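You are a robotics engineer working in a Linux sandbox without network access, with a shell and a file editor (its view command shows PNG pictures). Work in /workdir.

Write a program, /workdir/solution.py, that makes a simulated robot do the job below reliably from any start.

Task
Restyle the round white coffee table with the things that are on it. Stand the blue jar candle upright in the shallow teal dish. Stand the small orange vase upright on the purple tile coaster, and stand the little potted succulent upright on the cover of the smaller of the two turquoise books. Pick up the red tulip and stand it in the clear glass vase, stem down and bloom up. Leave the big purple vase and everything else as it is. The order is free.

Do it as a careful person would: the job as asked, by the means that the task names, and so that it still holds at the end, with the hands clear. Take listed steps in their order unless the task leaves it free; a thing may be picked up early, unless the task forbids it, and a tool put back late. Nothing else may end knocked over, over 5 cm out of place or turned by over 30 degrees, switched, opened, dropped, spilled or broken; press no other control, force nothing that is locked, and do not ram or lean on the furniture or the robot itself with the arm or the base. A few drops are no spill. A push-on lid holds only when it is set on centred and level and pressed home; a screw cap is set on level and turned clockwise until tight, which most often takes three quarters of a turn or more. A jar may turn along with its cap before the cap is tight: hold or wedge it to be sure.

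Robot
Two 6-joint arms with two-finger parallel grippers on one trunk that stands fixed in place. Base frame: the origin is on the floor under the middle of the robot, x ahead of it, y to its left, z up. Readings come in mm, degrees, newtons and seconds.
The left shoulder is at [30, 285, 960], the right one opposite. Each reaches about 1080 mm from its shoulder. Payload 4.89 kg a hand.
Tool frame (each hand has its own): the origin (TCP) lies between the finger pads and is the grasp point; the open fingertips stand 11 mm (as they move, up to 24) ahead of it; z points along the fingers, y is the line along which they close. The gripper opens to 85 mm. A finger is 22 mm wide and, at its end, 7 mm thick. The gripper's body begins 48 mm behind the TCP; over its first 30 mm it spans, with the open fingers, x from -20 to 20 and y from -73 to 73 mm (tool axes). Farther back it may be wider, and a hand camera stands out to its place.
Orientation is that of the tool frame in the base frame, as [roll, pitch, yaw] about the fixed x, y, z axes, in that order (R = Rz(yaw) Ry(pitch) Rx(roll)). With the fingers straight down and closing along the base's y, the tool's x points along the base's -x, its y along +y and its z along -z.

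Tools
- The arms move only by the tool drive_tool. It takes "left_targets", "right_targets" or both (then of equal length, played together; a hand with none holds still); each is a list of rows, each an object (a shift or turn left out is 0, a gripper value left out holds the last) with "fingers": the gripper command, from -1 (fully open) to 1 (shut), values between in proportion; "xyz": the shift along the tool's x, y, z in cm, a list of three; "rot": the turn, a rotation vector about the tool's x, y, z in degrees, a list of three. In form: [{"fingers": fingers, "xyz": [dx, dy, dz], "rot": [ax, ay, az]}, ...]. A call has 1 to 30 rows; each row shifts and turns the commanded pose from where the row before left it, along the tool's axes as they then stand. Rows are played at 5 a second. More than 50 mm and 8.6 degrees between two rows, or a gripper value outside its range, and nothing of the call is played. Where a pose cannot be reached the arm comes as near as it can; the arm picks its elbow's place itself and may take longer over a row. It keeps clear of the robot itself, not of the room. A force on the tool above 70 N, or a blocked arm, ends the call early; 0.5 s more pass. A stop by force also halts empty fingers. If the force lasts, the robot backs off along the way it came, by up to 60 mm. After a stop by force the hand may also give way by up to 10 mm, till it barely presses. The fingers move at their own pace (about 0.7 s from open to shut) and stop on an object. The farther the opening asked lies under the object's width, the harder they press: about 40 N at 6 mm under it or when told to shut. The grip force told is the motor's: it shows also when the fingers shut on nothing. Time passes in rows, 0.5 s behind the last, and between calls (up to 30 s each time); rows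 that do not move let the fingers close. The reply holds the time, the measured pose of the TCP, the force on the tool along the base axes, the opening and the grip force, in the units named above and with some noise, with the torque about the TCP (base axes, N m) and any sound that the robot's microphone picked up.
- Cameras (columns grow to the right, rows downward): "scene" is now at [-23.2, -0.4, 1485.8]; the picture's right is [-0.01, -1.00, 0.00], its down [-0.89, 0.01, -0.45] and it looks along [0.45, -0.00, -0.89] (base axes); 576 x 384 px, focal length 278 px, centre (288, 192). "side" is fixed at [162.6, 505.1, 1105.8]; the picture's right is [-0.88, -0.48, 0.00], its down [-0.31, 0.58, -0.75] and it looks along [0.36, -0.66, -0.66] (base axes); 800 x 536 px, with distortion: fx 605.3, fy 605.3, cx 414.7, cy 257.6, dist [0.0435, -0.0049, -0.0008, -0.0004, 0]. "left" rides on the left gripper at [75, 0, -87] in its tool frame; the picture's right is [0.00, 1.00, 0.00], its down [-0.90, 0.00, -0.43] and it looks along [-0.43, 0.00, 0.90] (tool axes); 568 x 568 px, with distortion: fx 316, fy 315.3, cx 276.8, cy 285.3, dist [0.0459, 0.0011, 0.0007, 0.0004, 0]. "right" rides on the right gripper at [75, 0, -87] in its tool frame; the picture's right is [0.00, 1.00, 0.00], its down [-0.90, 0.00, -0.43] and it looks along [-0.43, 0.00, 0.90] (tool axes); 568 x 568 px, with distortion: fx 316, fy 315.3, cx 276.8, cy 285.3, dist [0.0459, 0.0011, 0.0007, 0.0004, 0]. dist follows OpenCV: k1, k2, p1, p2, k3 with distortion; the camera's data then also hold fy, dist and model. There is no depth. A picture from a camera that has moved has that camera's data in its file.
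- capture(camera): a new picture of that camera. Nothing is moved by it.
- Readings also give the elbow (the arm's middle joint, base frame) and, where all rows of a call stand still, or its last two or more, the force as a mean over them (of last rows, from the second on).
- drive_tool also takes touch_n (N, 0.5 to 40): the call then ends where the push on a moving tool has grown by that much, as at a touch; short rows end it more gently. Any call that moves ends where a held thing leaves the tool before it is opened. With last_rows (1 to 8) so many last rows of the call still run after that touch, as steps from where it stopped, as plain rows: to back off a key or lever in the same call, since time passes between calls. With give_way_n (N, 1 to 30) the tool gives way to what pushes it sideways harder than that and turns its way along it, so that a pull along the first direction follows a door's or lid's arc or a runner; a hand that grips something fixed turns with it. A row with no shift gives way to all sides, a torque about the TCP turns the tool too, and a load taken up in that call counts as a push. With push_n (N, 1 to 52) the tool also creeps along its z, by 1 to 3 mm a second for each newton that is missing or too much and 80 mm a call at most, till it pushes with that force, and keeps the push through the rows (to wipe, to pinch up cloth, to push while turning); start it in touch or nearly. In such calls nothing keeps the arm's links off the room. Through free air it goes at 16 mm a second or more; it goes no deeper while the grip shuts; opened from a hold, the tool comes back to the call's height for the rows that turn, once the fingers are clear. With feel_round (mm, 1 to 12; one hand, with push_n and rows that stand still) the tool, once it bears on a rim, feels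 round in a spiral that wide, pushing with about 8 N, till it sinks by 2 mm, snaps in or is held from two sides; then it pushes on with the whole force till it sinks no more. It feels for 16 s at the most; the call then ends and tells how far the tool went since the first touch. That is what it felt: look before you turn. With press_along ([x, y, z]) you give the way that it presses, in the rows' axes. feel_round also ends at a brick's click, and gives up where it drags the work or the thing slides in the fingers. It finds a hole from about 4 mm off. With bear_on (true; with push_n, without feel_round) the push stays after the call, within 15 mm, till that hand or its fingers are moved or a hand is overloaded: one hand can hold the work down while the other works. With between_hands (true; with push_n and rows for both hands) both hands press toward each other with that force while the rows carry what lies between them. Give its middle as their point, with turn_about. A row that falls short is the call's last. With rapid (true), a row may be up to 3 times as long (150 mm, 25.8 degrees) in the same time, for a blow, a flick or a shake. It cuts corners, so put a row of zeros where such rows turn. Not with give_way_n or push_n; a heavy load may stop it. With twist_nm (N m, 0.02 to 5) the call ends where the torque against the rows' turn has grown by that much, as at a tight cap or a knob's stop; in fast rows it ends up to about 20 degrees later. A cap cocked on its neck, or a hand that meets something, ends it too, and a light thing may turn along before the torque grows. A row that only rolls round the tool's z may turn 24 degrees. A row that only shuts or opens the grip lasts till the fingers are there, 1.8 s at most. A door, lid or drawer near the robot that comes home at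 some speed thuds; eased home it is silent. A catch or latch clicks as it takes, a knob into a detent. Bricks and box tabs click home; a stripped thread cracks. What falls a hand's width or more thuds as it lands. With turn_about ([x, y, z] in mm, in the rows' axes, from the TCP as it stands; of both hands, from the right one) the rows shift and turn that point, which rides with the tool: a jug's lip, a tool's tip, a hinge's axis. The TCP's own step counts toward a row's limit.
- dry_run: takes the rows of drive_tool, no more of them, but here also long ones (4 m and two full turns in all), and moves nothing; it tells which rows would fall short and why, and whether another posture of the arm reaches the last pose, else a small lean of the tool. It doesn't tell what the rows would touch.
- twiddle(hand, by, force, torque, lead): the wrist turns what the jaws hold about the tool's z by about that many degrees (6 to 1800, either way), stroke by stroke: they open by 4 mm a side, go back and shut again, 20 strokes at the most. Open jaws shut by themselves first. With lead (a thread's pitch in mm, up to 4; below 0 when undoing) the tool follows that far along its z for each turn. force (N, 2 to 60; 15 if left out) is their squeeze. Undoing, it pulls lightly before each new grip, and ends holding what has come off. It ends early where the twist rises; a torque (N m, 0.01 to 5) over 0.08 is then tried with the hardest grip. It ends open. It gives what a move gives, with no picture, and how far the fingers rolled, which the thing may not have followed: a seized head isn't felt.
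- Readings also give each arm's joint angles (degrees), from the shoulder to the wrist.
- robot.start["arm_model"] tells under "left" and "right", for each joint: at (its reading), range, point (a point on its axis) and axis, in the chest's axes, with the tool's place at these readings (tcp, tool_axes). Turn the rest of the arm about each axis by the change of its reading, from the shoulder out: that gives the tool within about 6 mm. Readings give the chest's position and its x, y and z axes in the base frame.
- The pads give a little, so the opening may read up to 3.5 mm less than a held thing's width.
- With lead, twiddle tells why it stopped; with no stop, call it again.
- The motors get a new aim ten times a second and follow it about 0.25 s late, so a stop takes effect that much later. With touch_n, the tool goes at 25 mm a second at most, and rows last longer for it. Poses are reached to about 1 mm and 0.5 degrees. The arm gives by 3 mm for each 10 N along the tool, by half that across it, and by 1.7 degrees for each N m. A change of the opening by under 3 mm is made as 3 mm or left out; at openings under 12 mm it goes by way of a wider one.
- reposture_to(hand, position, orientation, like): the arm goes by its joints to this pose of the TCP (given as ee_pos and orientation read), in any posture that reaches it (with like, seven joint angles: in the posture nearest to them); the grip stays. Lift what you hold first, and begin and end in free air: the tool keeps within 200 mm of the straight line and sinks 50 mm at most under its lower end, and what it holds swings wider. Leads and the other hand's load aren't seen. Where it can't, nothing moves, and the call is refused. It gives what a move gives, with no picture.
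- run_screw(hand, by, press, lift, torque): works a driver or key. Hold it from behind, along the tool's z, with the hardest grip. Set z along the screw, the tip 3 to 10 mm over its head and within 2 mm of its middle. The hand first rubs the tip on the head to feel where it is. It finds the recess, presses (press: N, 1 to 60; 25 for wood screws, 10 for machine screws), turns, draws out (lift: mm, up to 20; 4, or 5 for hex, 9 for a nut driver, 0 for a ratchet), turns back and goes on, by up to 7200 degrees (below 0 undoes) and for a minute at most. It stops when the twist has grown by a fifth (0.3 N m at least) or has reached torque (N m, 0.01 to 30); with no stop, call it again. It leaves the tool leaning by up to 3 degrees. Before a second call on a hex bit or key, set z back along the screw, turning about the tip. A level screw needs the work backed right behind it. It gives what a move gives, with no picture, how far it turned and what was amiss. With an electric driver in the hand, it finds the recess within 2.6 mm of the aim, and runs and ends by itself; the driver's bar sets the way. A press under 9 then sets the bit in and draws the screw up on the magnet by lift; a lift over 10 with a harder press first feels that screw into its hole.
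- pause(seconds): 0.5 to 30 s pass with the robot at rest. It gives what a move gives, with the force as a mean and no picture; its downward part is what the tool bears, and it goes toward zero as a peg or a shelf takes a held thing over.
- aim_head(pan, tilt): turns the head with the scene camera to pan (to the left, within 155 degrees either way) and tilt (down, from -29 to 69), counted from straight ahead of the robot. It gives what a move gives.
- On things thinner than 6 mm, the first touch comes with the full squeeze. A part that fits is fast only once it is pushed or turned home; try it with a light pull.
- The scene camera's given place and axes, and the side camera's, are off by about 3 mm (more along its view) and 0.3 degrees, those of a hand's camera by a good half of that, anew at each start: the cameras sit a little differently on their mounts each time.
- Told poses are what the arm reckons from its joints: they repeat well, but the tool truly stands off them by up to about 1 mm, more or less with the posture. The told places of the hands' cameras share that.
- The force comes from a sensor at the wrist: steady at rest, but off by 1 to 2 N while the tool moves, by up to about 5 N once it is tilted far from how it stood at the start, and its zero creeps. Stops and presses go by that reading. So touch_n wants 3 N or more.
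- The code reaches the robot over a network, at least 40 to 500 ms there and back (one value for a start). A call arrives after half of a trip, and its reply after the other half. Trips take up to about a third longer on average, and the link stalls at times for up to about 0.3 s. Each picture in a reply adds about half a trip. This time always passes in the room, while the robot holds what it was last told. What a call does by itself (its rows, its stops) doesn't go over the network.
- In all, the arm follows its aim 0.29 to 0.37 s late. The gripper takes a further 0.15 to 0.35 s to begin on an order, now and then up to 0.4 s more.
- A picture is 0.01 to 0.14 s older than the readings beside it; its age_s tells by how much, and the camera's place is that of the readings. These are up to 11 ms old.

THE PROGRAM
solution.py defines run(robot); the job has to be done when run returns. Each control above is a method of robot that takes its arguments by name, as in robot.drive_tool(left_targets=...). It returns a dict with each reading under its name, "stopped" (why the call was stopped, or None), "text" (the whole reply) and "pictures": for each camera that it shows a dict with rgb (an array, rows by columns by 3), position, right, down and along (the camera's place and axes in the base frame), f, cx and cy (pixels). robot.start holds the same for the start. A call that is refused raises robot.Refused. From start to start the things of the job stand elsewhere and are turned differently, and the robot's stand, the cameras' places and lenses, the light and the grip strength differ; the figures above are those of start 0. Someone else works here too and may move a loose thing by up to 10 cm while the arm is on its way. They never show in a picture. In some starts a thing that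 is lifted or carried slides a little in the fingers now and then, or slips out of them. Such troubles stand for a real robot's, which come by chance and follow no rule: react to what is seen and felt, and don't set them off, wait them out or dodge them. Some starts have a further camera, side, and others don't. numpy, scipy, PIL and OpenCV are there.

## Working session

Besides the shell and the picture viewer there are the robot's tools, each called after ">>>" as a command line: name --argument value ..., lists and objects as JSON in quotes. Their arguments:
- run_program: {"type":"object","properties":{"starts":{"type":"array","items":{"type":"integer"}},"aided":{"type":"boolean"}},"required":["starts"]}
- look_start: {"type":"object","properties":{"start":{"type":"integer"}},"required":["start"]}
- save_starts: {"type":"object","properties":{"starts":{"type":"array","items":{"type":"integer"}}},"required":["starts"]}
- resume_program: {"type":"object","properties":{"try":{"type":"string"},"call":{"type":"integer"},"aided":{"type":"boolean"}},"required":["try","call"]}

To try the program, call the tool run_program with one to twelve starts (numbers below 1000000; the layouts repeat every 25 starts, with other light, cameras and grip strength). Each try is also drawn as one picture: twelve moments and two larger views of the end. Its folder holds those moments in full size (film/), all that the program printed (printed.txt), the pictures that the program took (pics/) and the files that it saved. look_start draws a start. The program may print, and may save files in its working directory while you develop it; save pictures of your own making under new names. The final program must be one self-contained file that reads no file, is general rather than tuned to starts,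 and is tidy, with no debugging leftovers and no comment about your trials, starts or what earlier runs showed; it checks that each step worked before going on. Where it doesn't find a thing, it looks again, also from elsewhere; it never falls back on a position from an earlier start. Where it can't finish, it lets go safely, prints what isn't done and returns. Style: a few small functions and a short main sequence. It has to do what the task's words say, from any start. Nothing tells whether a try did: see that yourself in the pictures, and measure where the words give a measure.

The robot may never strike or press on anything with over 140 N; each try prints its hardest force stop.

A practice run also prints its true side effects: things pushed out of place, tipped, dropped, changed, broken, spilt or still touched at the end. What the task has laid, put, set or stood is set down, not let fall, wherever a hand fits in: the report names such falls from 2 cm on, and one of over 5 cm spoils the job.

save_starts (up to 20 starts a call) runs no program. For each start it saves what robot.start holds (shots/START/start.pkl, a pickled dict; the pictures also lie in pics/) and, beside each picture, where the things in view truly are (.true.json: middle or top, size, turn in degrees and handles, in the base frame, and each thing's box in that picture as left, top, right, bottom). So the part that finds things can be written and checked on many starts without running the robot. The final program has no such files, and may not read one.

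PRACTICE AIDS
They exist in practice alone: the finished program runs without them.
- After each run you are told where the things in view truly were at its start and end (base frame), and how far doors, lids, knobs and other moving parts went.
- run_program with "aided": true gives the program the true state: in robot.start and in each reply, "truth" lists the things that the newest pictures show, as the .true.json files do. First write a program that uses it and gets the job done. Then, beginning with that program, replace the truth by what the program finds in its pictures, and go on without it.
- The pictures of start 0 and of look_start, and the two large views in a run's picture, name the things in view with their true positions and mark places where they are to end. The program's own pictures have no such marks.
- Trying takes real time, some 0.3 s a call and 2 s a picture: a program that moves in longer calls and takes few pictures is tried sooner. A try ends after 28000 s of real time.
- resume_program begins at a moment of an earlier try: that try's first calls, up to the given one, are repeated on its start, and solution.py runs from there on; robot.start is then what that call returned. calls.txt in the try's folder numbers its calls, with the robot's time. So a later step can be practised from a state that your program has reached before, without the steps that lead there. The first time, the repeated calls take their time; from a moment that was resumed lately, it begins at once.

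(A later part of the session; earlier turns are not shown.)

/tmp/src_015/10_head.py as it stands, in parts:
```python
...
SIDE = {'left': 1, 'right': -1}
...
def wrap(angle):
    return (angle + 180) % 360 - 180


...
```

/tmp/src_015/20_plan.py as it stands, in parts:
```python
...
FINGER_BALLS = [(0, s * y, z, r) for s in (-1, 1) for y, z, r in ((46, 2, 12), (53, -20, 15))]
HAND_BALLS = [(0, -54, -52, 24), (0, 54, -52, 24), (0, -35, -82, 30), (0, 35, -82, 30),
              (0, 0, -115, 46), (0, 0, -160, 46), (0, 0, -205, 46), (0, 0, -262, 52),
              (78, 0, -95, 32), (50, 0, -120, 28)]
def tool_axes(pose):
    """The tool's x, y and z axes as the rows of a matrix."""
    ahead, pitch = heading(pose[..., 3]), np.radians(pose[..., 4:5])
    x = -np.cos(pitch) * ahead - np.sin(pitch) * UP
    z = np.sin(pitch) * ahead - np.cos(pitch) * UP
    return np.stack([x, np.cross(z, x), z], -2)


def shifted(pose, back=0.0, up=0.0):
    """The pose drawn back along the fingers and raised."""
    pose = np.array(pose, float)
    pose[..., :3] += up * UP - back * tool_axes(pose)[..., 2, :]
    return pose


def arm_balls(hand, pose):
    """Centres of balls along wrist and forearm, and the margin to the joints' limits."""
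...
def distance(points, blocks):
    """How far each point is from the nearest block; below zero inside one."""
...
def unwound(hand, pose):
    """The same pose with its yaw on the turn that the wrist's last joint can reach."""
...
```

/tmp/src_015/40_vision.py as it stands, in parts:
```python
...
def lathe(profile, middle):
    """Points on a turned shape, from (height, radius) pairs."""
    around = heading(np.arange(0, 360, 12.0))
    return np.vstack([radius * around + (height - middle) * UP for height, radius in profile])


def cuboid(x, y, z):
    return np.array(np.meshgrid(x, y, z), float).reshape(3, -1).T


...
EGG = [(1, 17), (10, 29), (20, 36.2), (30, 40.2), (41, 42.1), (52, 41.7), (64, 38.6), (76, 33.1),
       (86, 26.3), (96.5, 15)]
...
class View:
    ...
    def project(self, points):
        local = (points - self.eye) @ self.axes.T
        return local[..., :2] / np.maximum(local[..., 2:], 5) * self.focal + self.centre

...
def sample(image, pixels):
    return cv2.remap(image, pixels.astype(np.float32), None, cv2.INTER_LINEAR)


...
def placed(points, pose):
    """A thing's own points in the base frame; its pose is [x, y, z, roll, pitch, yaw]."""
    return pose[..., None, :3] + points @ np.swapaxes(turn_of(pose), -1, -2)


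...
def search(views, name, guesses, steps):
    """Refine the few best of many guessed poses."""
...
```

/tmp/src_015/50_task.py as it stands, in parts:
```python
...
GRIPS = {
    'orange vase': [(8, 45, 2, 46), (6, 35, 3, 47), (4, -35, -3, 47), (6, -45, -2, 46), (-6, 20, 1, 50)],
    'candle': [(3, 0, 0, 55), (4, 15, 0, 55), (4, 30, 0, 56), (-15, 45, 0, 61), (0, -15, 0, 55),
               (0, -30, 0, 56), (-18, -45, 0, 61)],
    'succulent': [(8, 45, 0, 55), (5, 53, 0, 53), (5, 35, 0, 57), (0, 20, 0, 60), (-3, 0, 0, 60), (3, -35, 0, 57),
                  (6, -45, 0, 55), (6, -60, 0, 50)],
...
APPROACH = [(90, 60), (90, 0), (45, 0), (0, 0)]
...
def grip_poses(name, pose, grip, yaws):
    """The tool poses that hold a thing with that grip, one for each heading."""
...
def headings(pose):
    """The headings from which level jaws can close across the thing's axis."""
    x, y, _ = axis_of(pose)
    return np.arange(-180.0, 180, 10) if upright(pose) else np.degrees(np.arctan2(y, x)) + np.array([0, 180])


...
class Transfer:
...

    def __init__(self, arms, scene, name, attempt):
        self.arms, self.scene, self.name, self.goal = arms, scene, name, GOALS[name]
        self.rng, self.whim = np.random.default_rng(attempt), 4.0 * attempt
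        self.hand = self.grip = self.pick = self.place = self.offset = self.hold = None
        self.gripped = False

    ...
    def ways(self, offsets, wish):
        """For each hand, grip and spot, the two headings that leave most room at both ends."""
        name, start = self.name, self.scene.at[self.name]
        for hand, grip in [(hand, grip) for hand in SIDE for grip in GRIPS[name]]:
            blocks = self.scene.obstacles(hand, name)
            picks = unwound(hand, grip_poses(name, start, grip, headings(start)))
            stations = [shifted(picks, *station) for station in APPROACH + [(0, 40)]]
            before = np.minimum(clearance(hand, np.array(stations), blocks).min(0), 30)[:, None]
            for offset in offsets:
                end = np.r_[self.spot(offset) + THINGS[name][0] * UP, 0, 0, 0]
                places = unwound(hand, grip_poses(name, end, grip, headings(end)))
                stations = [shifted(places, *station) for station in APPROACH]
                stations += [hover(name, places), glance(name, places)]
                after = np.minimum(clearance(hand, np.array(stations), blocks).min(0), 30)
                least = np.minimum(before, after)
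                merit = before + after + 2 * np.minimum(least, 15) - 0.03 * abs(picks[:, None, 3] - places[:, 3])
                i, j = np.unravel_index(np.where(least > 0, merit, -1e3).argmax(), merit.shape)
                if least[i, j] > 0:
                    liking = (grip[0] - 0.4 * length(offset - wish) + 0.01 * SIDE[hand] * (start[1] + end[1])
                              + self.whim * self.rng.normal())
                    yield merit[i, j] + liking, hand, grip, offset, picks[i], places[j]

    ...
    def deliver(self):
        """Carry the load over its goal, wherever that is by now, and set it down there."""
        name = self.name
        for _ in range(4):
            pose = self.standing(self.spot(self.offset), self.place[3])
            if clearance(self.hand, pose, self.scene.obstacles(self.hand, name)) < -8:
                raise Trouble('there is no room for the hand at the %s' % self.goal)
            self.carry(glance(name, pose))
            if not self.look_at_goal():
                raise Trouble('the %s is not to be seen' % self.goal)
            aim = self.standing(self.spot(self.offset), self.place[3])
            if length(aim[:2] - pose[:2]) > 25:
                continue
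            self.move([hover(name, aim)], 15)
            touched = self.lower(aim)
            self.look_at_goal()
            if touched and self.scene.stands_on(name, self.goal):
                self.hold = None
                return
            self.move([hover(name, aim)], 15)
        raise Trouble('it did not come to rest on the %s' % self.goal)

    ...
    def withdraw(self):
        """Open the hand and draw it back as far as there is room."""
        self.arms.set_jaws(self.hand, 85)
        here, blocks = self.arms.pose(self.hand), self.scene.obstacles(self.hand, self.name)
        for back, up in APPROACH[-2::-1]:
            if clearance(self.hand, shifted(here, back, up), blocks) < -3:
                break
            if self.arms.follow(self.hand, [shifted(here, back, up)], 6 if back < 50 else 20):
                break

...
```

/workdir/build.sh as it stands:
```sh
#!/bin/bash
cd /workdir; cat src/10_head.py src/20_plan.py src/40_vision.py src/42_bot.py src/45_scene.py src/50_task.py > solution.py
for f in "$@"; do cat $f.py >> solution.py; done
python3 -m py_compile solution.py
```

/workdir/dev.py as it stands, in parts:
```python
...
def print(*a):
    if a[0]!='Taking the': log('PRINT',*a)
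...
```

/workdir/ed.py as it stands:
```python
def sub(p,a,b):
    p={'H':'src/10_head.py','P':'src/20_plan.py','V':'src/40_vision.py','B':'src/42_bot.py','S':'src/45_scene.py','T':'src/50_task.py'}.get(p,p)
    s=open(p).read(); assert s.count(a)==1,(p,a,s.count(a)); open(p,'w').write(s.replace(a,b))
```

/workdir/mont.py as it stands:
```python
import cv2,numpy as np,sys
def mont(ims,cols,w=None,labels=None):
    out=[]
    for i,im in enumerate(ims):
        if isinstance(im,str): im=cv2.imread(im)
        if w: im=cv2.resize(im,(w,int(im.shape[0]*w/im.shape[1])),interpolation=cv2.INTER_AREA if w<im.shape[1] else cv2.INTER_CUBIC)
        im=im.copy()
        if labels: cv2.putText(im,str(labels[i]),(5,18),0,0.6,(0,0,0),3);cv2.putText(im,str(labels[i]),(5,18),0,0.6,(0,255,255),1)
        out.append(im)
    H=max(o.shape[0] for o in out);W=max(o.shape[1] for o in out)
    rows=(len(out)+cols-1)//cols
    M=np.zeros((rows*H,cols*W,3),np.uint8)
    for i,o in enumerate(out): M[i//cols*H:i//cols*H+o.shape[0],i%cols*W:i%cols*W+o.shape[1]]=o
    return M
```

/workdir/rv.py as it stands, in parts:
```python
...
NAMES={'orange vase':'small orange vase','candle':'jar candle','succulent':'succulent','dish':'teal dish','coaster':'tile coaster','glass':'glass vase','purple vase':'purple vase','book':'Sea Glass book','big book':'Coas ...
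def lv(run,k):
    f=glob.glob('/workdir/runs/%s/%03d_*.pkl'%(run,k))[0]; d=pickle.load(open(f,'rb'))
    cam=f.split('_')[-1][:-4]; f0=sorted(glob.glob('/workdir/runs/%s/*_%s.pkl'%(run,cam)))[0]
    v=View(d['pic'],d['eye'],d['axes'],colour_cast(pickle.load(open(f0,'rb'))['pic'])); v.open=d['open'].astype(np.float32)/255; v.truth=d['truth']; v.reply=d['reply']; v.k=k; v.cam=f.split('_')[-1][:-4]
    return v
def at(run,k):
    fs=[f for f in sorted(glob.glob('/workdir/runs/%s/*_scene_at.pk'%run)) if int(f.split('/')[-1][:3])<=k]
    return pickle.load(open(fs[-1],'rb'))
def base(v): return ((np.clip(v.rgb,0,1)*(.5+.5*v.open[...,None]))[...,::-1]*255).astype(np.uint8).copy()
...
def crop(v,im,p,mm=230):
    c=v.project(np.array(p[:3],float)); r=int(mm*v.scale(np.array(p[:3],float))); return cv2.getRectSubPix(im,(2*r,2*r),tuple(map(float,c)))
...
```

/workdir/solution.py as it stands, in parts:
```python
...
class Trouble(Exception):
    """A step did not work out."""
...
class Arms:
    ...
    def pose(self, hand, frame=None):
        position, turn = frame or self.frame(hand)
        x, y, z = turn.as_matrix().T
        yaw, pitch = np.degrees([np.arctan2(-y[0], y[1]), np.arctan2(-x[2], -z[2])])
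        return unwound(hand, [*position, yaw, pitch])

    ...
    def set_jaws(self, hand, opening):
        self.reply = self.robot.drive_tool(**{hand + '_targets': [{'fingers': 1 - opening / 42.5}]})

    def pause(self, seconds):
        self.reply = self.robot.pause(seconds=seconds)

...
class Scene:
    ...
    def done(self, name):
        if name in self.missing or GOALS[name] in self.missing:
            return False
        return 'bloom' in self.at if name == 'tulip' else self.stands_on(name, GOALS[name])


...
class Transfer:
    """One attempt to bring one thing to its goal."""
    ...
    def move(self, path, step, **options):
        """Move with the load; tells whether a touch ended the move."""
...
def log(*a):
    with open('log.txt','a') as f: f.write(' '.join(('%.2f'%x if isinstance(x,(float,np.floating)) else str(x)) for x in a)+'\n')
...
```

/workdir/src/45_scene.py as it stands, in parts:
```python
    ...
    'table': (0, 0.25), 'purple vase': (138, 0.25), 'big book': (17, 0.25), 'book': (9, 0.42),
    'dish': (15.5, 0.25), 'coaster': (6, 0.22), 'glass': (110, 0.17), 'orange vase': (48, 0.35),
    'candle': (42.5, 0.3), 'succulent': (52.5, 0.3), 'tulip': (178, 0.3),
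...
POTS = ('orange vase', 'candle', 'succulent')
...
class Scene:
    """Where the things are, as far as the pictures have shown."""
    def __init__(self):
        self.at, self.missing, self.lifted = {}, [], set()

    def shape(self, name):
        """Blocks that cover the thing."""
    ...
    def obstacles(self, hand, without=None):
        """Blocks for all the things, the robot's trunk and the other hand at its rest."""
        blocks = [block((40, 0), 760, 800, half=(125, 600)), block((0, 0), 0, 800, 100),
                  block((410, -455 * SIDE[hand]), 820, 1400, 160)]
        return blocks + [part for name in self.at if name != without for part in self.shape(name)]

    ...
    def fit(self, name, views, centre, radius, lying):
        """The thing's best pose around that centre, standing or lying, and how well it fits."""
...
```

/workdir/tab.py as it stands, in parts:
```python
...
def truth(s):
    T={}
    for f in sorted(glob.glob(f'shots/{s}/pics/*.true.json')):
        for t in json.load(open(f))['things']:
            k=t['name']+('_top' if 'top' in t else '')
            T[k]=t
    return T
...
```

```bash
cd /workdir && cat > t6.py <<'E'
from rv import *
for run,k,name in (('017_start54',27,'succulent'),('017_start65',23,'succulent'),('017_start61',10,'orange vase'),('016_start52',10,'orange vase'),('016_start61',10,'orange vase')):
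    sc=Scene(); sc.at=at(run,k)
    if run<'017': sc.at[name][2:4]=446,-64
    print(run,sc.at[name])
    for hand in SIDE:
      o=[]
      for g in GRIPS[name]+[(0,75,0,50)]:
        p=grip_poses(name,sc.at[name],g,headings(sc.at[name]))
        for q in unwound(hand,p):
            if abs(q[4])>70: continue
            best=[]
            for a in APPROACH+[(0,40)]:
                r=shifted(q,*a); balls=np.array(HAND_BALLS+FINGER_BALLS,float); arm,m=arm_balls(hand,r)
                pts=np.vstack([r[:3]+balls[:,:3]@tool_axes(r),arm]); rad=np.r_[balls[:,3],[56]*8]
                best.append((m,'joint',a))
                for n in sc.at:
                    if n!=name:
                        d=distance(pts,sc.shape(n))-rad; best.append((d.min(),'%s/%d'%(n[:5],d.argmin()),a[0]))
            b=min(best); o.append('p%d y%.0f:%.0f %s@%s'%(q[4],q[3],b[0],b[1],b[2]))
      print('   ',hand,' | '.join(o))
E
python3 t6.py; cat > a.py <<'E'
from rv import *
ims=[]
for run,k,name in (('017_start54',27,'succulent'),('017_start65',23,'succulent'),('017_start61',10,'orange vase'),('017_start53',10,'orange vase')):
    p=at(run,k)[name]
    for j in (1,0):
        v=lv(run,k-j); ims.append(cv2.resize(crop(v,base(v),p,220),(380,380),interpolation=cv2.INTER_CUBIC))
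cv2.imwrite('v/a.png',np.vstack([np.hstack(ims[0::2]),np.hstack(ims[1::2])]))
E
python3 a.py
```

```text
017_start54 [700.8 -30.5 446.  -79.    0.   39.5]
    left p-34 y129:-12 candl/13@0 | p-26 y129:-14 candl/13@0 | p-44 y129:-8 candl/13@0 | p-59 y129:-21 tulip/16@0 | p44 y-51:-8 candl/11@0 | p34 y-51:-12 candl/11@0 | p19 y-51:-17 candl/11@0 | p-4 y129:-19 candl/13@0
    right p-34 y129:-12 candl/13@0 | p-26 y129:-14 candl/13@0 | p-44 y129:-8 candl/13@0 | p-59 y129:-7 candl/12@0 | p44 y-51:-8 candl/11@0 | p34 y-51:-12 candl/11@0 | p19 y-51:-17 candl/11@0 | p-4 y129:-19 candl/13@0
017_start65 [ 595.1 -110.   446.   -79.     0.   136.5]
    left p-34 y-133:-63 glass/3@90 | p-26 y-133:-51 glass/3@90 | p-44 y-133:-55 glass/4@0 | p-59 y-133:-58 glass/3@45 | p43 y47:-55 glass/4@0 | p33 y47:-63 glass/2@90 | p18 y47:-39 glass/9@45 | p-4 y-133:-18 candl/11@0
    right p-34 y-133:-63 glass/3@90 | p-26 y-133:-51 glass/3@90 | p-44 y-133:-55 glass/4@0 | p-59 y-133:-58 glass/3@45 | p43 y47:-55 glass/4@0 | p33 y47:-63 glass/2@90 | p18 y47:-39 glass/9@45 | p-4 y-133:-18 candl/11@0
017_start61 [663.2 264.8 446.  -64.    0.  153.4]
    left p-19 y-117:-3 big b/12@0 | p-29 y-117:-1 big b/12@0 | p29 y63:-1 big b/10@0 | p19 y63:-3 big b/10@0 | p-44 y-117:-1 big b/12@0 | p11 y-117:-2 big b/12@0
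    right p-19 y-117:-3 big b/12@0 | p-29 y-117:-1 big b/12@0 | p29 y63:-1 big b/10@0 | p19 y63:-3 big b/10@0 | p-44 y-117:-20 glass/18@90 | p11 y-117:-76 joint@(0, 0)
016_start52 [697.  -95.1 446.  -64.    0.    2.1]
    left p-18 y92:-9 purpl/0@0 | p-28 y92:-7 purpl/0@0 | p28 y-88:-7 purpl/1@0 | p18 y-88:-9 purpl/1@0 | p-43 y92:-3 purpl/0@0 | p11 y92:-10 purpl/0@0
    right p-18 y92:-9 purpl/0@0 | p-28 y92:-7 purpl/0@0 | p28 y-88:-7 purpl/1@0 | p18 y-88:-9 purpl/1@0 | p-43 y92:-3 purpl/0@0 | p11 y92:-10 purpl/0@0
016_start61 [559.9 -61.1 446.  -64.    0.  298. ]
    left p-19 y28:3 glass/0@0 | p-29 y28:8 glass/0@0 | p29 y-152:-25 candl/8@0 | p19 y-152:-7 candl/8@0 | p-44 y28:-48 purpl/7@90 | p11 y28:-6 glass/0@90
    right p-19 y28:3 glass/0@0 | p-29 y28:8 glass/0@0 | p29 y-152:-25 candl/8@0 | p19 y-152:-12 joint@(90, 0) | p-44 y28:-48 purpl/7@90 | p11 y28:-6 glass/0@90
```

View /workdir/v/a.png

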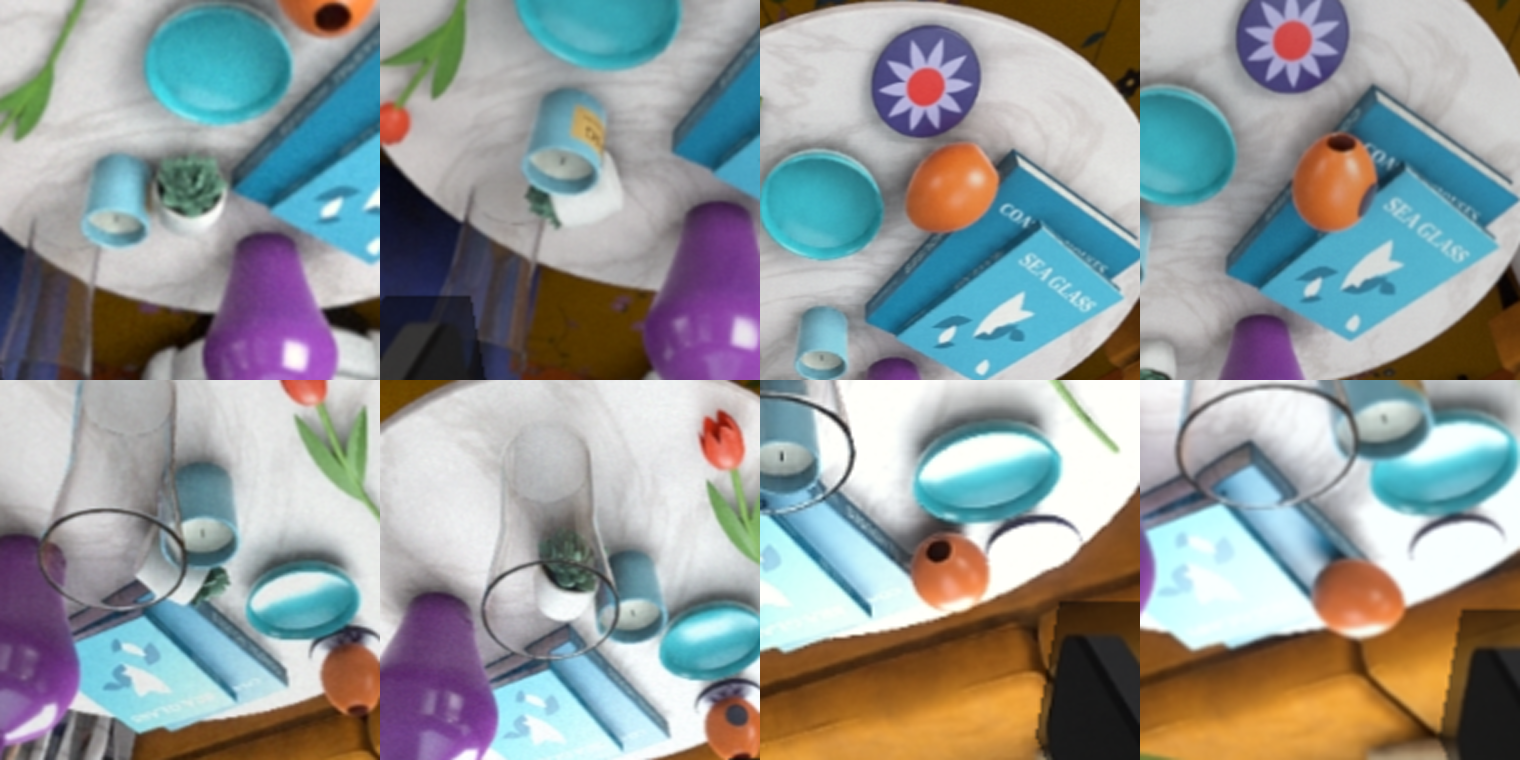

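```bash
cd /workdir && head -5 runs/017_start53/log.txt | cut -c1-150; python3 - <<'E'
from ed import sub
sub('S',"""        return search(views, name, guesses, np.diag([step / 2, step / 2, 0, 0, 0, 4 * (len(turns) > 1)]))""",
"""        perch = 4 * (lying and name in POTS)
        return search(views, name, guesses, np.diag([step / 2, step / 2, perch, perch, 0, 4 * (len(turns) > 1)]))""")
E
cat > ly.py <<'E'
from rv import *
C=[('016_start52',10,'orange vase'),('016_start53',10,'orange vase'),('016_start53',19,'orange vase'),('016_start61',10,'orange vase'),('016_start63',10,'candle'),('017_start52',15,'orange vase'),('017_start53',10,'orange vase'),('017_start53',27,'orange vase'),('017_start54',27,'succulent'),('017_start57',10,'orange vase'),('017_start61',10,'orange vase'),('017_start64',23,'succulent'),('017_start65',23,'succulent'),('017_start67',10,'orange vase')]
for run,k,name in C[int(sys.argv[1])::2]:
    sc=Scene(); sc.at=at(run,3); V=[lv(run,k-j) for j in (2,1,0)]; T=V[-1].truth[NAMES[name]]; o=[]
    for ly in (False,True):
        p,s=sc.fit(name,V,sc.at['table'],350,ly); o.append('s%.2f e%s tilt%.0f yaw%.0f'%(s,(p[:3]-T['centre']).round(),p[3],p[5]))
    print(run,k,name[:4],'true tilt',T['tilt'],'|',' | '.join(o),'| was',at(run,k)[name][5].round())
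E
python3 ly.py 0 > /tmp/a.txt & python3 ly.py 1 > /tmp/b.txt; wait; sort /tmp/a.txt /tmp/b.txt
```

```text
  #1 2.80 l [449.4 400.3 899.8 -55.   27.1] F [1.0, 0.8, 0.6] w 85.30 
  #2 5.50 r [ 449.8 -399.3  899.6   55.    27. ] F [2.2, -0.1, -0.7] w 85.30 
SURVEY t 5.50 pic 3 cpu 12 missing [] done [] 
CHOOSE orange vase coaster left (8, 45, 2, 46) [0. 0. 0.] [796.7 137.6 500.  -10.   45. ] [555.1 306.1 460.   20.   45. ]
  #6 21.40 l [732.9 147.9 623.  -10.1  44.8] F [0.2, 1.9, 0.4] w 85.30 
016_start52 10 oran true tilt 63 | s0.59 e[-1.  1.  3.] tilt0 yaw0 | s0.68 e[-0.  0. -2.] tilt-33 yaw61 | was 2.0
016_start53 10 oran true tilt 65 | s0.60 e[0. 3. 4.] tilt0 yaw0 | s0.66 e[-0.  2.  2.] tilt-25 yaw62 | was 0.0
016_start53 19 oran true tilt 65 | s0.60 e[1. 0. 4.] tilt0 yaw0 | s0.67 e[1. 3. 2.] tilt-77 yaw5 | was 20.0
016_start61 10 oran true tilt 65 | s0.59 e[-3. -5.  4.] tilt0 yaw0 | s0.70 e[ 1. -2.  1.] tilt-65 yaw306 | was 298.0
016_start63 10 cand true tilt 89 | s0.32 e[-8.  0.  6.] tilt0 yaw0 | s0.49 e[-0.  1. -0.] tilt-87 yaw328 | was 328.0
017_start52 15 oran true tilt 63 | s0.57 e[-8. -1.  3.] tilt0 yaw0 | s0.69 e[-2.  2. -1.] tilt-59 yaw305 | was 301.0
017_start53 10 oran true tilt 87 | s0.60 e[-1. -0.  6.] tilt0 yaw0 | s0.68 e[-2.  1.  4.] tilt-85 yaw32 | was 0.0
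017_start53 27 oran true tilt 87 | s0.61 e[-2.  2.  7.] tilt0 yaw0 | s0.69 e[-2.  3.  4.] tilt-85 yaw34 | was 0.0
017_start54 27 succ true tilt 79 | s0.42 e[-14.  31.   8.] tilt0 yaw0 | s0.51 e[-0.  8.  5.] tilt-68 yaw38 | was 39.0
017_start57 10 oran true tilt 16 | s0.70 e[-1. -1. -4.] tilt0 yaw0 | s0.69 e[-1. -1.  0.] tilt-26 yaw102 | was 0.0
017_start61 10 oran true tilt 87 | s0.58 e[1. 6. 6.] tilt0 yaw0 | s0.68 e[ 0. -1.  2.] tilt-84 yaw167 | was 153.0
017_start64 23 succ true tilt 95 | s0.42 e[-14.  12. -22.] tilt0 yaw0 | s0.60 e[0. 1. 1.] tilt-97 yaw51 | was 58.0
017_start65 23 succ true tilt 79 | s0.36 e[-24. -19.   8.] tilt0 yaw0 | s0.48 e[-2.  2.  2.] tilt-75 yaw134 | was 137.0
017_start67 10 oran true tilt 65 | s0.56 e[-6.  5.  4.] tilt0 yaw0 | s0.68 e[-1.  4.  1.] tilt-65 yaw253 | was 252.0
```

```bash
cd /workdir && python3 - <<'E'
from ed import sub
sub('S',"np.diag([step / 2, step / 2, perch, perch, 0, 4 * (len(turns) > 1)]))","np.diag([step / 2, step / 2, perch, 0, 0, 4 * (len(turns) > 1)]))")
sub('S',"'orange vase': ([-64], 44), 'candle': ([-88], 37), 'succulent': ([-79], 44),","'orange vase': ([-64, -88], 44), 'candle': ([-88], 37), 'succulent': ([-79, -95], 44),")
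E
python3 ly.py 0 > /tmp/a.txt & python3 ly.py 1 > /tmp/b.txt; wait; sort /tmp/a.txt /tmp/b.txt
```

```text
016_start52 10 oran true tilt 63 | s0.59 e[-1.  1.  3.] tilt0 yaw0 | s0.68 e[-0.  2. -3.] tilt-88 yaw361 | was 2.0
016_start53 10 oran true tilt 65 | s0.60 e[0. 3. 4.] tilt0 yaw0 | s0.64 e[ 0.  2. -0.] tilt-64 yaw13 | was 0.0
016_start53 19 oran true tilt 65 | s0.60 e[1. 0. 4.] tilt0 yaw0 | s0.66 e[1. 3. 2.] tilt-64 yaw6 | was 20.0
016_start61 10 oran true tilt 65 | s0.59 e[-3. -5.  4.] tilt0 yaw0 | s0.70 e[ 1. -3.  1.] tilt-64 yaw306 | was 298.0
016_start63 10 cand true tilt 89 | s0.32 e[-8.  0.  6.] tilt0 yaw0 | s0.49 e[-1.  2. -0.] tilt-88 yaw328 | was 328.0
017_start52 15 oran true tilt 63 | s0.57 e[-8. -1.  3.] tilt0 yaw0 | s0.69 e[-1.  2. -2.] tilt-64 yaw301 | was 301.0
017_start53 10 oran true tilt 87 | s0.60 e[-1. -0.  6.] tilt0 yaw0 | s0.67 e[-2.  1.  4.] tilt-88 yaw31 | was 0.0
017_start53 27 oran true tilt 87 | s0.61 e[-2.  2.  7.] tilt0 yaw0 | s0.67 e[-1.  1.  5.] tilt-88 yaw215 | was 0.0
017_start54 27 succ true tilt 79 | s0.42 e[-14.  31.   8.] tilt0 yaw0 | s0.50 e[ 2. -2.  4.] tilt-79 yaw30 | was 39.0
017_start57 10 oran true tilt 16 | s0.70 e[-1. -1. -4.] tilt0 yaw0 | s0.65 e[-4.  1. -0.] tilt-64 yaw71 | was 0.0
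017_start61 10 oran true tilt 87 | s0.58 e[1. 6. 6.] tilt0 yaw0 | s0.69 e[ 0. -1.  3.] tilt-88 yaw167 | was 153.0
017_start64 23 succ true tilt 95 | s0.42 e[-14.  12. -22.] tilt0 yaw0 | s0.59 e[1. 2. 2.] tilt-95 yaw51 | was 58.0
017_start65 23 succ true tilt 79 | s0.36 e[-24. -19.   8.] tilt0 yaw0 | s0.48 e[-2.  2.  1.] tilt-79 yaw136 | was 137.0
017_start67 10 oran true tilt 65 | s0.56 e[-6.  5.  4.] tilt0 yaw0 | s0.68 e[-1.  4.  1.] tilt-64 yaw254 | was 252.0
```

```bash
cd /workdir && cat > a.py <<'E'
from rv import *
for run in ('015_start50','015_start51','015_start55','015_start56','015_start58','015_start62','017_start53','015_start70'):
    o=[]
    for k in (1,2,3,4,5):
        v=lv(run,k); p=np.array(v.truth['small orange vase']['centre'],float)+[0,0,48]
        px=v.project(p+lathe([(0,4)],0))[None]; c=sample(cv2.GaussianBlur(v.rgb,(0,0),.6),px)[0].mean(0); h=cv2.cvtColor(c[None,None],cv2.COLOR_RGB2HSV)[0,0]
        o.append('h%.0f s%.2f v%.2f'%(wrap(h[0]),h[1],h[2]))
    print(run,' | '.join(o))
v=lv('017_start61',9); im=cv2.cvtColor(cv2.GaussianBlur(v.rgb,(0,0),.6),cv2.COLOR_RGB2HSV)
for run in ('015_start50','015_start51','015_start55','015_start56','015_start58','015_start62'):
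    v=lv(run,3); p=np.array(v.truth['small orange vase']['centre'],float)+[0,-42,0]
    c=sample(v.rgb,v.project(p+cuboid([-3,3],[0],[-3,3]))[None])[0].mean(0); h=cv2.cvtColor(c[None,None],cv2.COLOR_RGB2HSV)[0,0]; print('decal h%.0f s%.2f v%.2f'%(wrap(h[0]),h[1],h[2]),end=' | ')
E
python3 a.py
```

```text
015_start50 h6 s0.93 v0.21 | h19 s0.93 v0.36 | h13 s0.93 v0.26 | h16 s0.96 v0.26 | h20 s0.72 v0.69
015_start51 h6 s0.67 v0.23 | h18 s0.95 v0.28 | h17 s0.85 v0.36 | h16 s0.96 v0.23 | h20 s0.85 v0.54
015_start55 h8 s0.65 v0.33 | h15 s0.90 v0.28 | h17 s0.90 v0.41 | h22 s0.90 v0.43 | h22 s0.90 v0.45
015_start56 h13 s0.74 v0.47 | h15 s0.94 v0.23 | h12 s0.91 v0.30 | h14 s0.96 v0.18 | h17 s0.87 v0.36
015_start58 h13 s0.87 v0.34 | h14 s0.89 v0.23 | h16 s0.90 v0.30 | h16 s0.97 v0.23 | h20 s0.72 v0.69
015_start62 h19 s0.53 v0.51 | h15 s0.94 v0.24 | h15 s0.92 v0.27 | h15 s0.96 v0.23 | h20 s0.61 v0.89
017_start53 h15 s0.74 v0.54 | h14 s0.86 v0.25 | h17 s0.77 v0.39 | h16 s0.97 v0.27 | h17 s0.88 v0.40
015_start70 h15 s0.34 v0.56 | h21 s0.78 v0.48 | h15 s0.94 v0.27 | h16 s0.96 v0.21 | h19 s0.69 v0.67
decal h15 s0.66 v0.57 | decal h14 s0.59 v0.56 | decal h17 s0.66 v0.59 | decal h16 s0.64 v0.56 | decal h15 s0.63 v0.63 | decal h16 s0.68 v0.59 | 
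```

```bash
cd /workdir && cp src/40_vision.py /tmp/40.bak && python3 - <<'E'
from ed import sub
sub('V',"""    'orange vase': [('area', 'orange', 1, lathe(EGG, 48)), ('edge', None, 1, lathe(EGG, 48))],""","""    'orange vase': [('area', 'orange', 1, lathe(EGG, 48)), ('edge', None, 1, lathe(EGG, 48)),
                    ('dots', 'brown', 0.3, cuboid([-4, 4], [-4, 4], [48]))],""")
sub('V',"""'white': ((-200, 200), (-1, 0.19), (0.36, 2)),
""","""'white': ((-200, 200), (-1, 0.19), (0.36, 2)),
    'brown': ((0, 30), (0.6, 2), (-1, 0.4)),
""")
E
python3 ly.py 0 > /tmp/a.txt & python3 ly.py 1 > /tmp/b.txt; wait; sort /tmp/a.txt /tmp/b.txt | grep oran; cat rg.py
```

```text
016_start52 10 oran true tilt 63 | s0.51 e[-1.  1.  3.] tilt0 yaw0 | s0.61 e[-1.  1. -2.] tilt-64 yaw33 | was 2.0
016_start53 10 oran true tilt 65 | s0.52 e[0. 3. 4.] tilt0 yaw0 | s0.59 e[0. 2. 0.] tilt-64 yaw21 | was 0.0
016_start53 19 oran true tilt 65 | s0.52 e[1. 0. 4.] tilt0 yaw0 | s0.60 e[1. 2. 2.] tilt-64 yaw23 | was 20.0
016_start61 10 oran true tilt 65 | s0.52 e[-3. -5.  4.] tilt0 yaw0 | s0.63 e[ 1. -3.  1.] tilt-64 yaw311 | was 298.0
017_start52 15 oran true tilt 63 | s0.50 e[-8. -1.  3.] tilt0 yaw0 | s0.60 e[-1.  2. -2.] tilt-64 yaw301 | was 301.0
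017_start53 10 oran true tilt 87 | s0.53 e[-1. -0.  6.] tilt0 yaw0 | s0.62 e[-2.  1.  4.] tilt-88 yaw32 | was 0.0
017_start53 27 oran true tilt 87 | s0.53 e[-1.  2.  7.] tilt0 yaw0 | s0.63 e[-1.  2.  4.] tilt-88 yaw35 | was 0.0
017_start57 10 oran true tilt 16 | s0.63 e[-0. -1. -4.] tilt0 yaw0 | s0.59 e[ 1. -2. -3.] tilt-88 yaw239 | was 0.0
017_start61 10 oran true tilt 87 | s0.50 e[1. 6. 6.] tilt0 yaw0 | s0.62 e[ 0. -1.  2.] tilt-88 yaw166 | was 153.0
017_start67 10 oran true tilt 65 | s0.49 e[-6.  5.  4.] tilt0 yaw0 | s0.59 e[-1.  4.  1.] tilt-64 yaw254 | was 252.0
# replay finds of logged runs with prior = truth + noise (mode 0) or moved (mode 1)
from rv import *
mode=int(sys.argv[1]); runs=[r.split('/')[-1] for a in sys.argv[2:] for r in sorted(glob.glob('runs/'+a))]
rng=np.random.default_rng(1); R={}
for run in runs:
    held=None
    for l in open('runs/%s/log.txt'%run):
        if l.startswith('SURVEY'): held=None
        m=re.match(r'    (fit|hold) (.*?) \[([\d, ]+)\].*?\[(.*?)\]',l)
        if not m: continue
        name=m[2]; ks=eval('[%s]'%m[3]); p=np.array(m[4].split(),float)
        if m[1]=='hold': held=(name,p,ks,'BIG' in l and name=='tulip' and length(np.array(re.search(r'err \[(.*?)\]',l)[1].split(),float))>20); continue
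        if len(ks)>1 and (held is None or held[2]!=ks or held[3]): continue
        if name not in NAMES: continue
        V=[lv(run,k) for k in ks]; T=V[-1].truth; sc=Scene(); sc.at=at(run,ks[0])
        for n in POTS+('book','big book'):
            if NAMES[n] in T and (n in POTS or ks[0]<4): sc.at[n][:3]=T[NAMES[n]]['centre']
        sc.at['book'][:3]=T[NAMES['book']]['centre']; sc.at['book'][5]=86
        if NAMES['big book'] in T: sc.at['big book'][:3]=T[NAMES['big book']]['centre']; sc.at['big book'][5]=92
        if len(ks)>1: sc.at[held[0]]=held[1]
        true=np.array(T[NAMES[name]]['centre'],float); sc.at[name][:3]=true
        if name=='tulip': sc.at[name][3:]=[-87,0,T['red tulip']['yaw']-90]
        a=rng.uniform(0,360); sc.at[name][:3]+=heading(np.array(a))*(rng.uniform(50,95) if mode else 4)
        ok=sc.find(name,V); e=length(sc.at[name][:2]-true[:2]); s=match([v.behind(sc.in_front(name,v)) for v in V],name,sc.at[name][None],.7)[0]
        low=bool(len(ks)>1 and V[0].reply[('left' if V[0].reply['left_grasp_force']>5 else 'right')+'_ee_pos'][2]<true[2]+(250 if name=='glass' else 80))
        R.setdefault(name+' low'*low,[]).append((ok,e,s))
        if not ok or e>10: print(run,ks,name,'low'*low,ok,'e%.0f s%.2f'%(e,s),end=' | ')
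print()
for n,a in R.items():
    a=np.array(a); g=a[a[:,0]>0]; print(n,len(a),'found',len(g),'err',np.percentile(g[:,1],[50,90,100]),'score',(100*np.percentile(g[:,2],[0,10,50])).round())
```

```bash
cd /workdir && python3 - <<'E'
from ed import sub
sub('S',"'orange vase': (48, 0.35)","'orange vase': (48, 0.32)")
sub('T',"""        self.rng, self.whim = np.random.default_rng(attempt), 4.0 * attempt
""","""        # Later tries choose their grip more at random and make do with less room.
        self.rng, self.whim, self.room = np.random.default_rng(tries), 4.0 * tries, -1.5 * tries
""")
sub('T',"def __init__(self, arms, scene, name, attempt):","def __init__(self, arms, scene, name, tries):")
sub('T',"np.where(least > 0, merit, -1e3)","np.where(least > self.room, merit, -1e3)")
sub('T',"if least[i, j] > 0:","if least[i, j] > self.room:")
sub('T',"self.scene.obstacles(self.hand, name)) < -8:","self.scene.obstacles(self.hand, name)) < self.room - 8:")
sub('T',"shifted(here, back, up), blocks) < -3:","shifted(here, back, up), blocks) < self.room - 3:")
sub('rg.py',"if name=='tulip': sc.at[name][3:]=[-87,0,T['red tulip']['yaw']-90]","if name=='tulip': sc.at[name][3:]=[-87,0,T['red tulip']['yaw']-98]; true=placed(np.array([[-11.,0,0]]),sc.at[name])[0]; sc.at[name][:3]=true")
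E
python3 rg.py 0 '015_*' > /tmp/a.txt 2>&1 & python3 rg.py 1 '015_*' > /tmp/b.txt 2>&1; wait; cut -c1-1500 /tmp/a.txt /tmp/b.txt
```

```text
orange vase 36 found 36 err [1.4 3.3 5.1] score [42. 50. 54.]
coaster 12 found 12 err [1.8 5.3 5.6] score [38. 39. 45.]
coaster low 12 found 12 err [5.3 6.6 7.4] score [22. 23. 25.]
candle 42 found 42 err [1.  2.2 3.8] score [43. 46. 52.]
dish 12 found 12 err [1.5 2.9 4.2] score [57. 64. 68.]
dish low 12 found 12 err [1.2 2.2 2.5] score [49. 53. 57.]
succulent 39 found 39 err [1.5 3.7 5. ] score [37. 40. 46.]
book 12 found 12 err [1.4 3.1 3.2] score [54. 54. 58.]
book low 12 found 12 err [2.3 3.5 3.7] score [50. 54. 57.]
tulip 36 found 36 err [2.8 3.8 4.7] score [55. 55. 56.]
glass 12 found 12 err [1.7 3.3 3.8] score [19. 21. 28.]
glass low 12 found 12 err [1.5 3.1 3.5] score [14. 18. 24.]
015_start50 [62, 63, 64] glass low True e14 s0.21 | 015_start51 [62, 63, 64] glass low False e90 s-0.01 | 015_start62 [14, 15, 16] coaster low False e93 s0.02 | 
orange vase 36 found 36 err [1.5 3.6 5. ] score [42. 50. 55.]
coaster 12 found 12 err [2.1 5.  6.4] score [39. 44. 47.]
coaster low 12 found 11 err [6.7 7.3 8. ] score [23. 23. 25.]
candle 42 found 42 err [1.  2.6 3.3] score [40. 47. 53.]
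dish 12 found 12 err [1.5 2.8 4. ] score [56. 62. 68.]
dish low 12 found 12 err [1.6 2.6 3. ] score [51. 52. 56.]
succulent 39 found 39 err [1.8 3.8 4.7] score [37. 40. 46.]
book 12 found 12 err [1.6 2.6 3.2] score [54. 54. 58.]
book low 12 found 12 err [2.3 3.3 3.5] score [51. 54. 57.]
tulip 36 found 36 err [2.8 3.8 4.8] score [55. 55. 56.]
glass 12 found 12 err [2.1 3.7 9.2] score [20. 21. 27.]
glass low 12 found 11 err [ 2.5  3.1 13.6] score [21. 21. 24.]
```

```bash
cd /workdir && cat > slip.py <<'E'
# practice only: open the jaws once somewhere on the way of each thing in SLIP; only things in DO are handled
_carry=Transfer.carry; _slipped=set()
def _cy(self,pose):
    if self.name in _slipped or self.name not in SLIP: return _carry(self,pose)
    _slipped.add(self.name); rng=np.random.default_rng(int(abs(pose[:2]).sum()*10)); move=self.move
    def part(path,step,**o):
        f=rng.uniform(.15,.95); move(path[:int(41*f)],step); log('TIP',self.name,f,self.arms.pose(self.hand))
        self.arms.set_jaws(self.hand,85 if self.name in POTS else 30); self.arms.pause(3); self.hold=None; raise Trouble('staged slip')
    self.move=part
    try: _carry(self,pose)
    finally: self.move=move
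Transfer.carry=_cy
_done=Scene.done
Scene.done=lambda s,n: n not in DO or _done(s,n)
TRIES=4
E
./build.sh dev slip; echo "SLIP=DO=['tulip']" >> solution.py
cat > sl.py <<'E'
import sys,glob,re
for d in [r for a in sys.argv[1:] for r in sorted(glob.glob('runs/'+a))]:
    print('==',d); on=False; seen=set()
    for l in open(d+'/log.txt'):
        l=re.sub(' +',' ',l.strip()); on|=l.startswith('TIP')
        if not on or l.startswith(('#','END')) and not ('STOP' in l and 'changed by' not in l): continue
        if l.startswith('SURVEY'): l=re.sub(r' t \S+| cpu \d+| done.*','',l)
        if l.startswith(('fit','hold')):
            m=re.search(r'err \[(.*?)\] tilt (\d+)',l)
            if m and not('NOTF' in l or 'BIG' in l or 'LYING' in l): continue
        if l.startswith('CHOOSE'): l=l[:l.index(')')+1]
        k=re.sub(r'[-\d., ]+','',l)
        if k in seen and not l.startswith(('TIP','CHOOSE')): continue
        seen.add(k); print('  ',l[:140])
E
```

```text
(no output)
```

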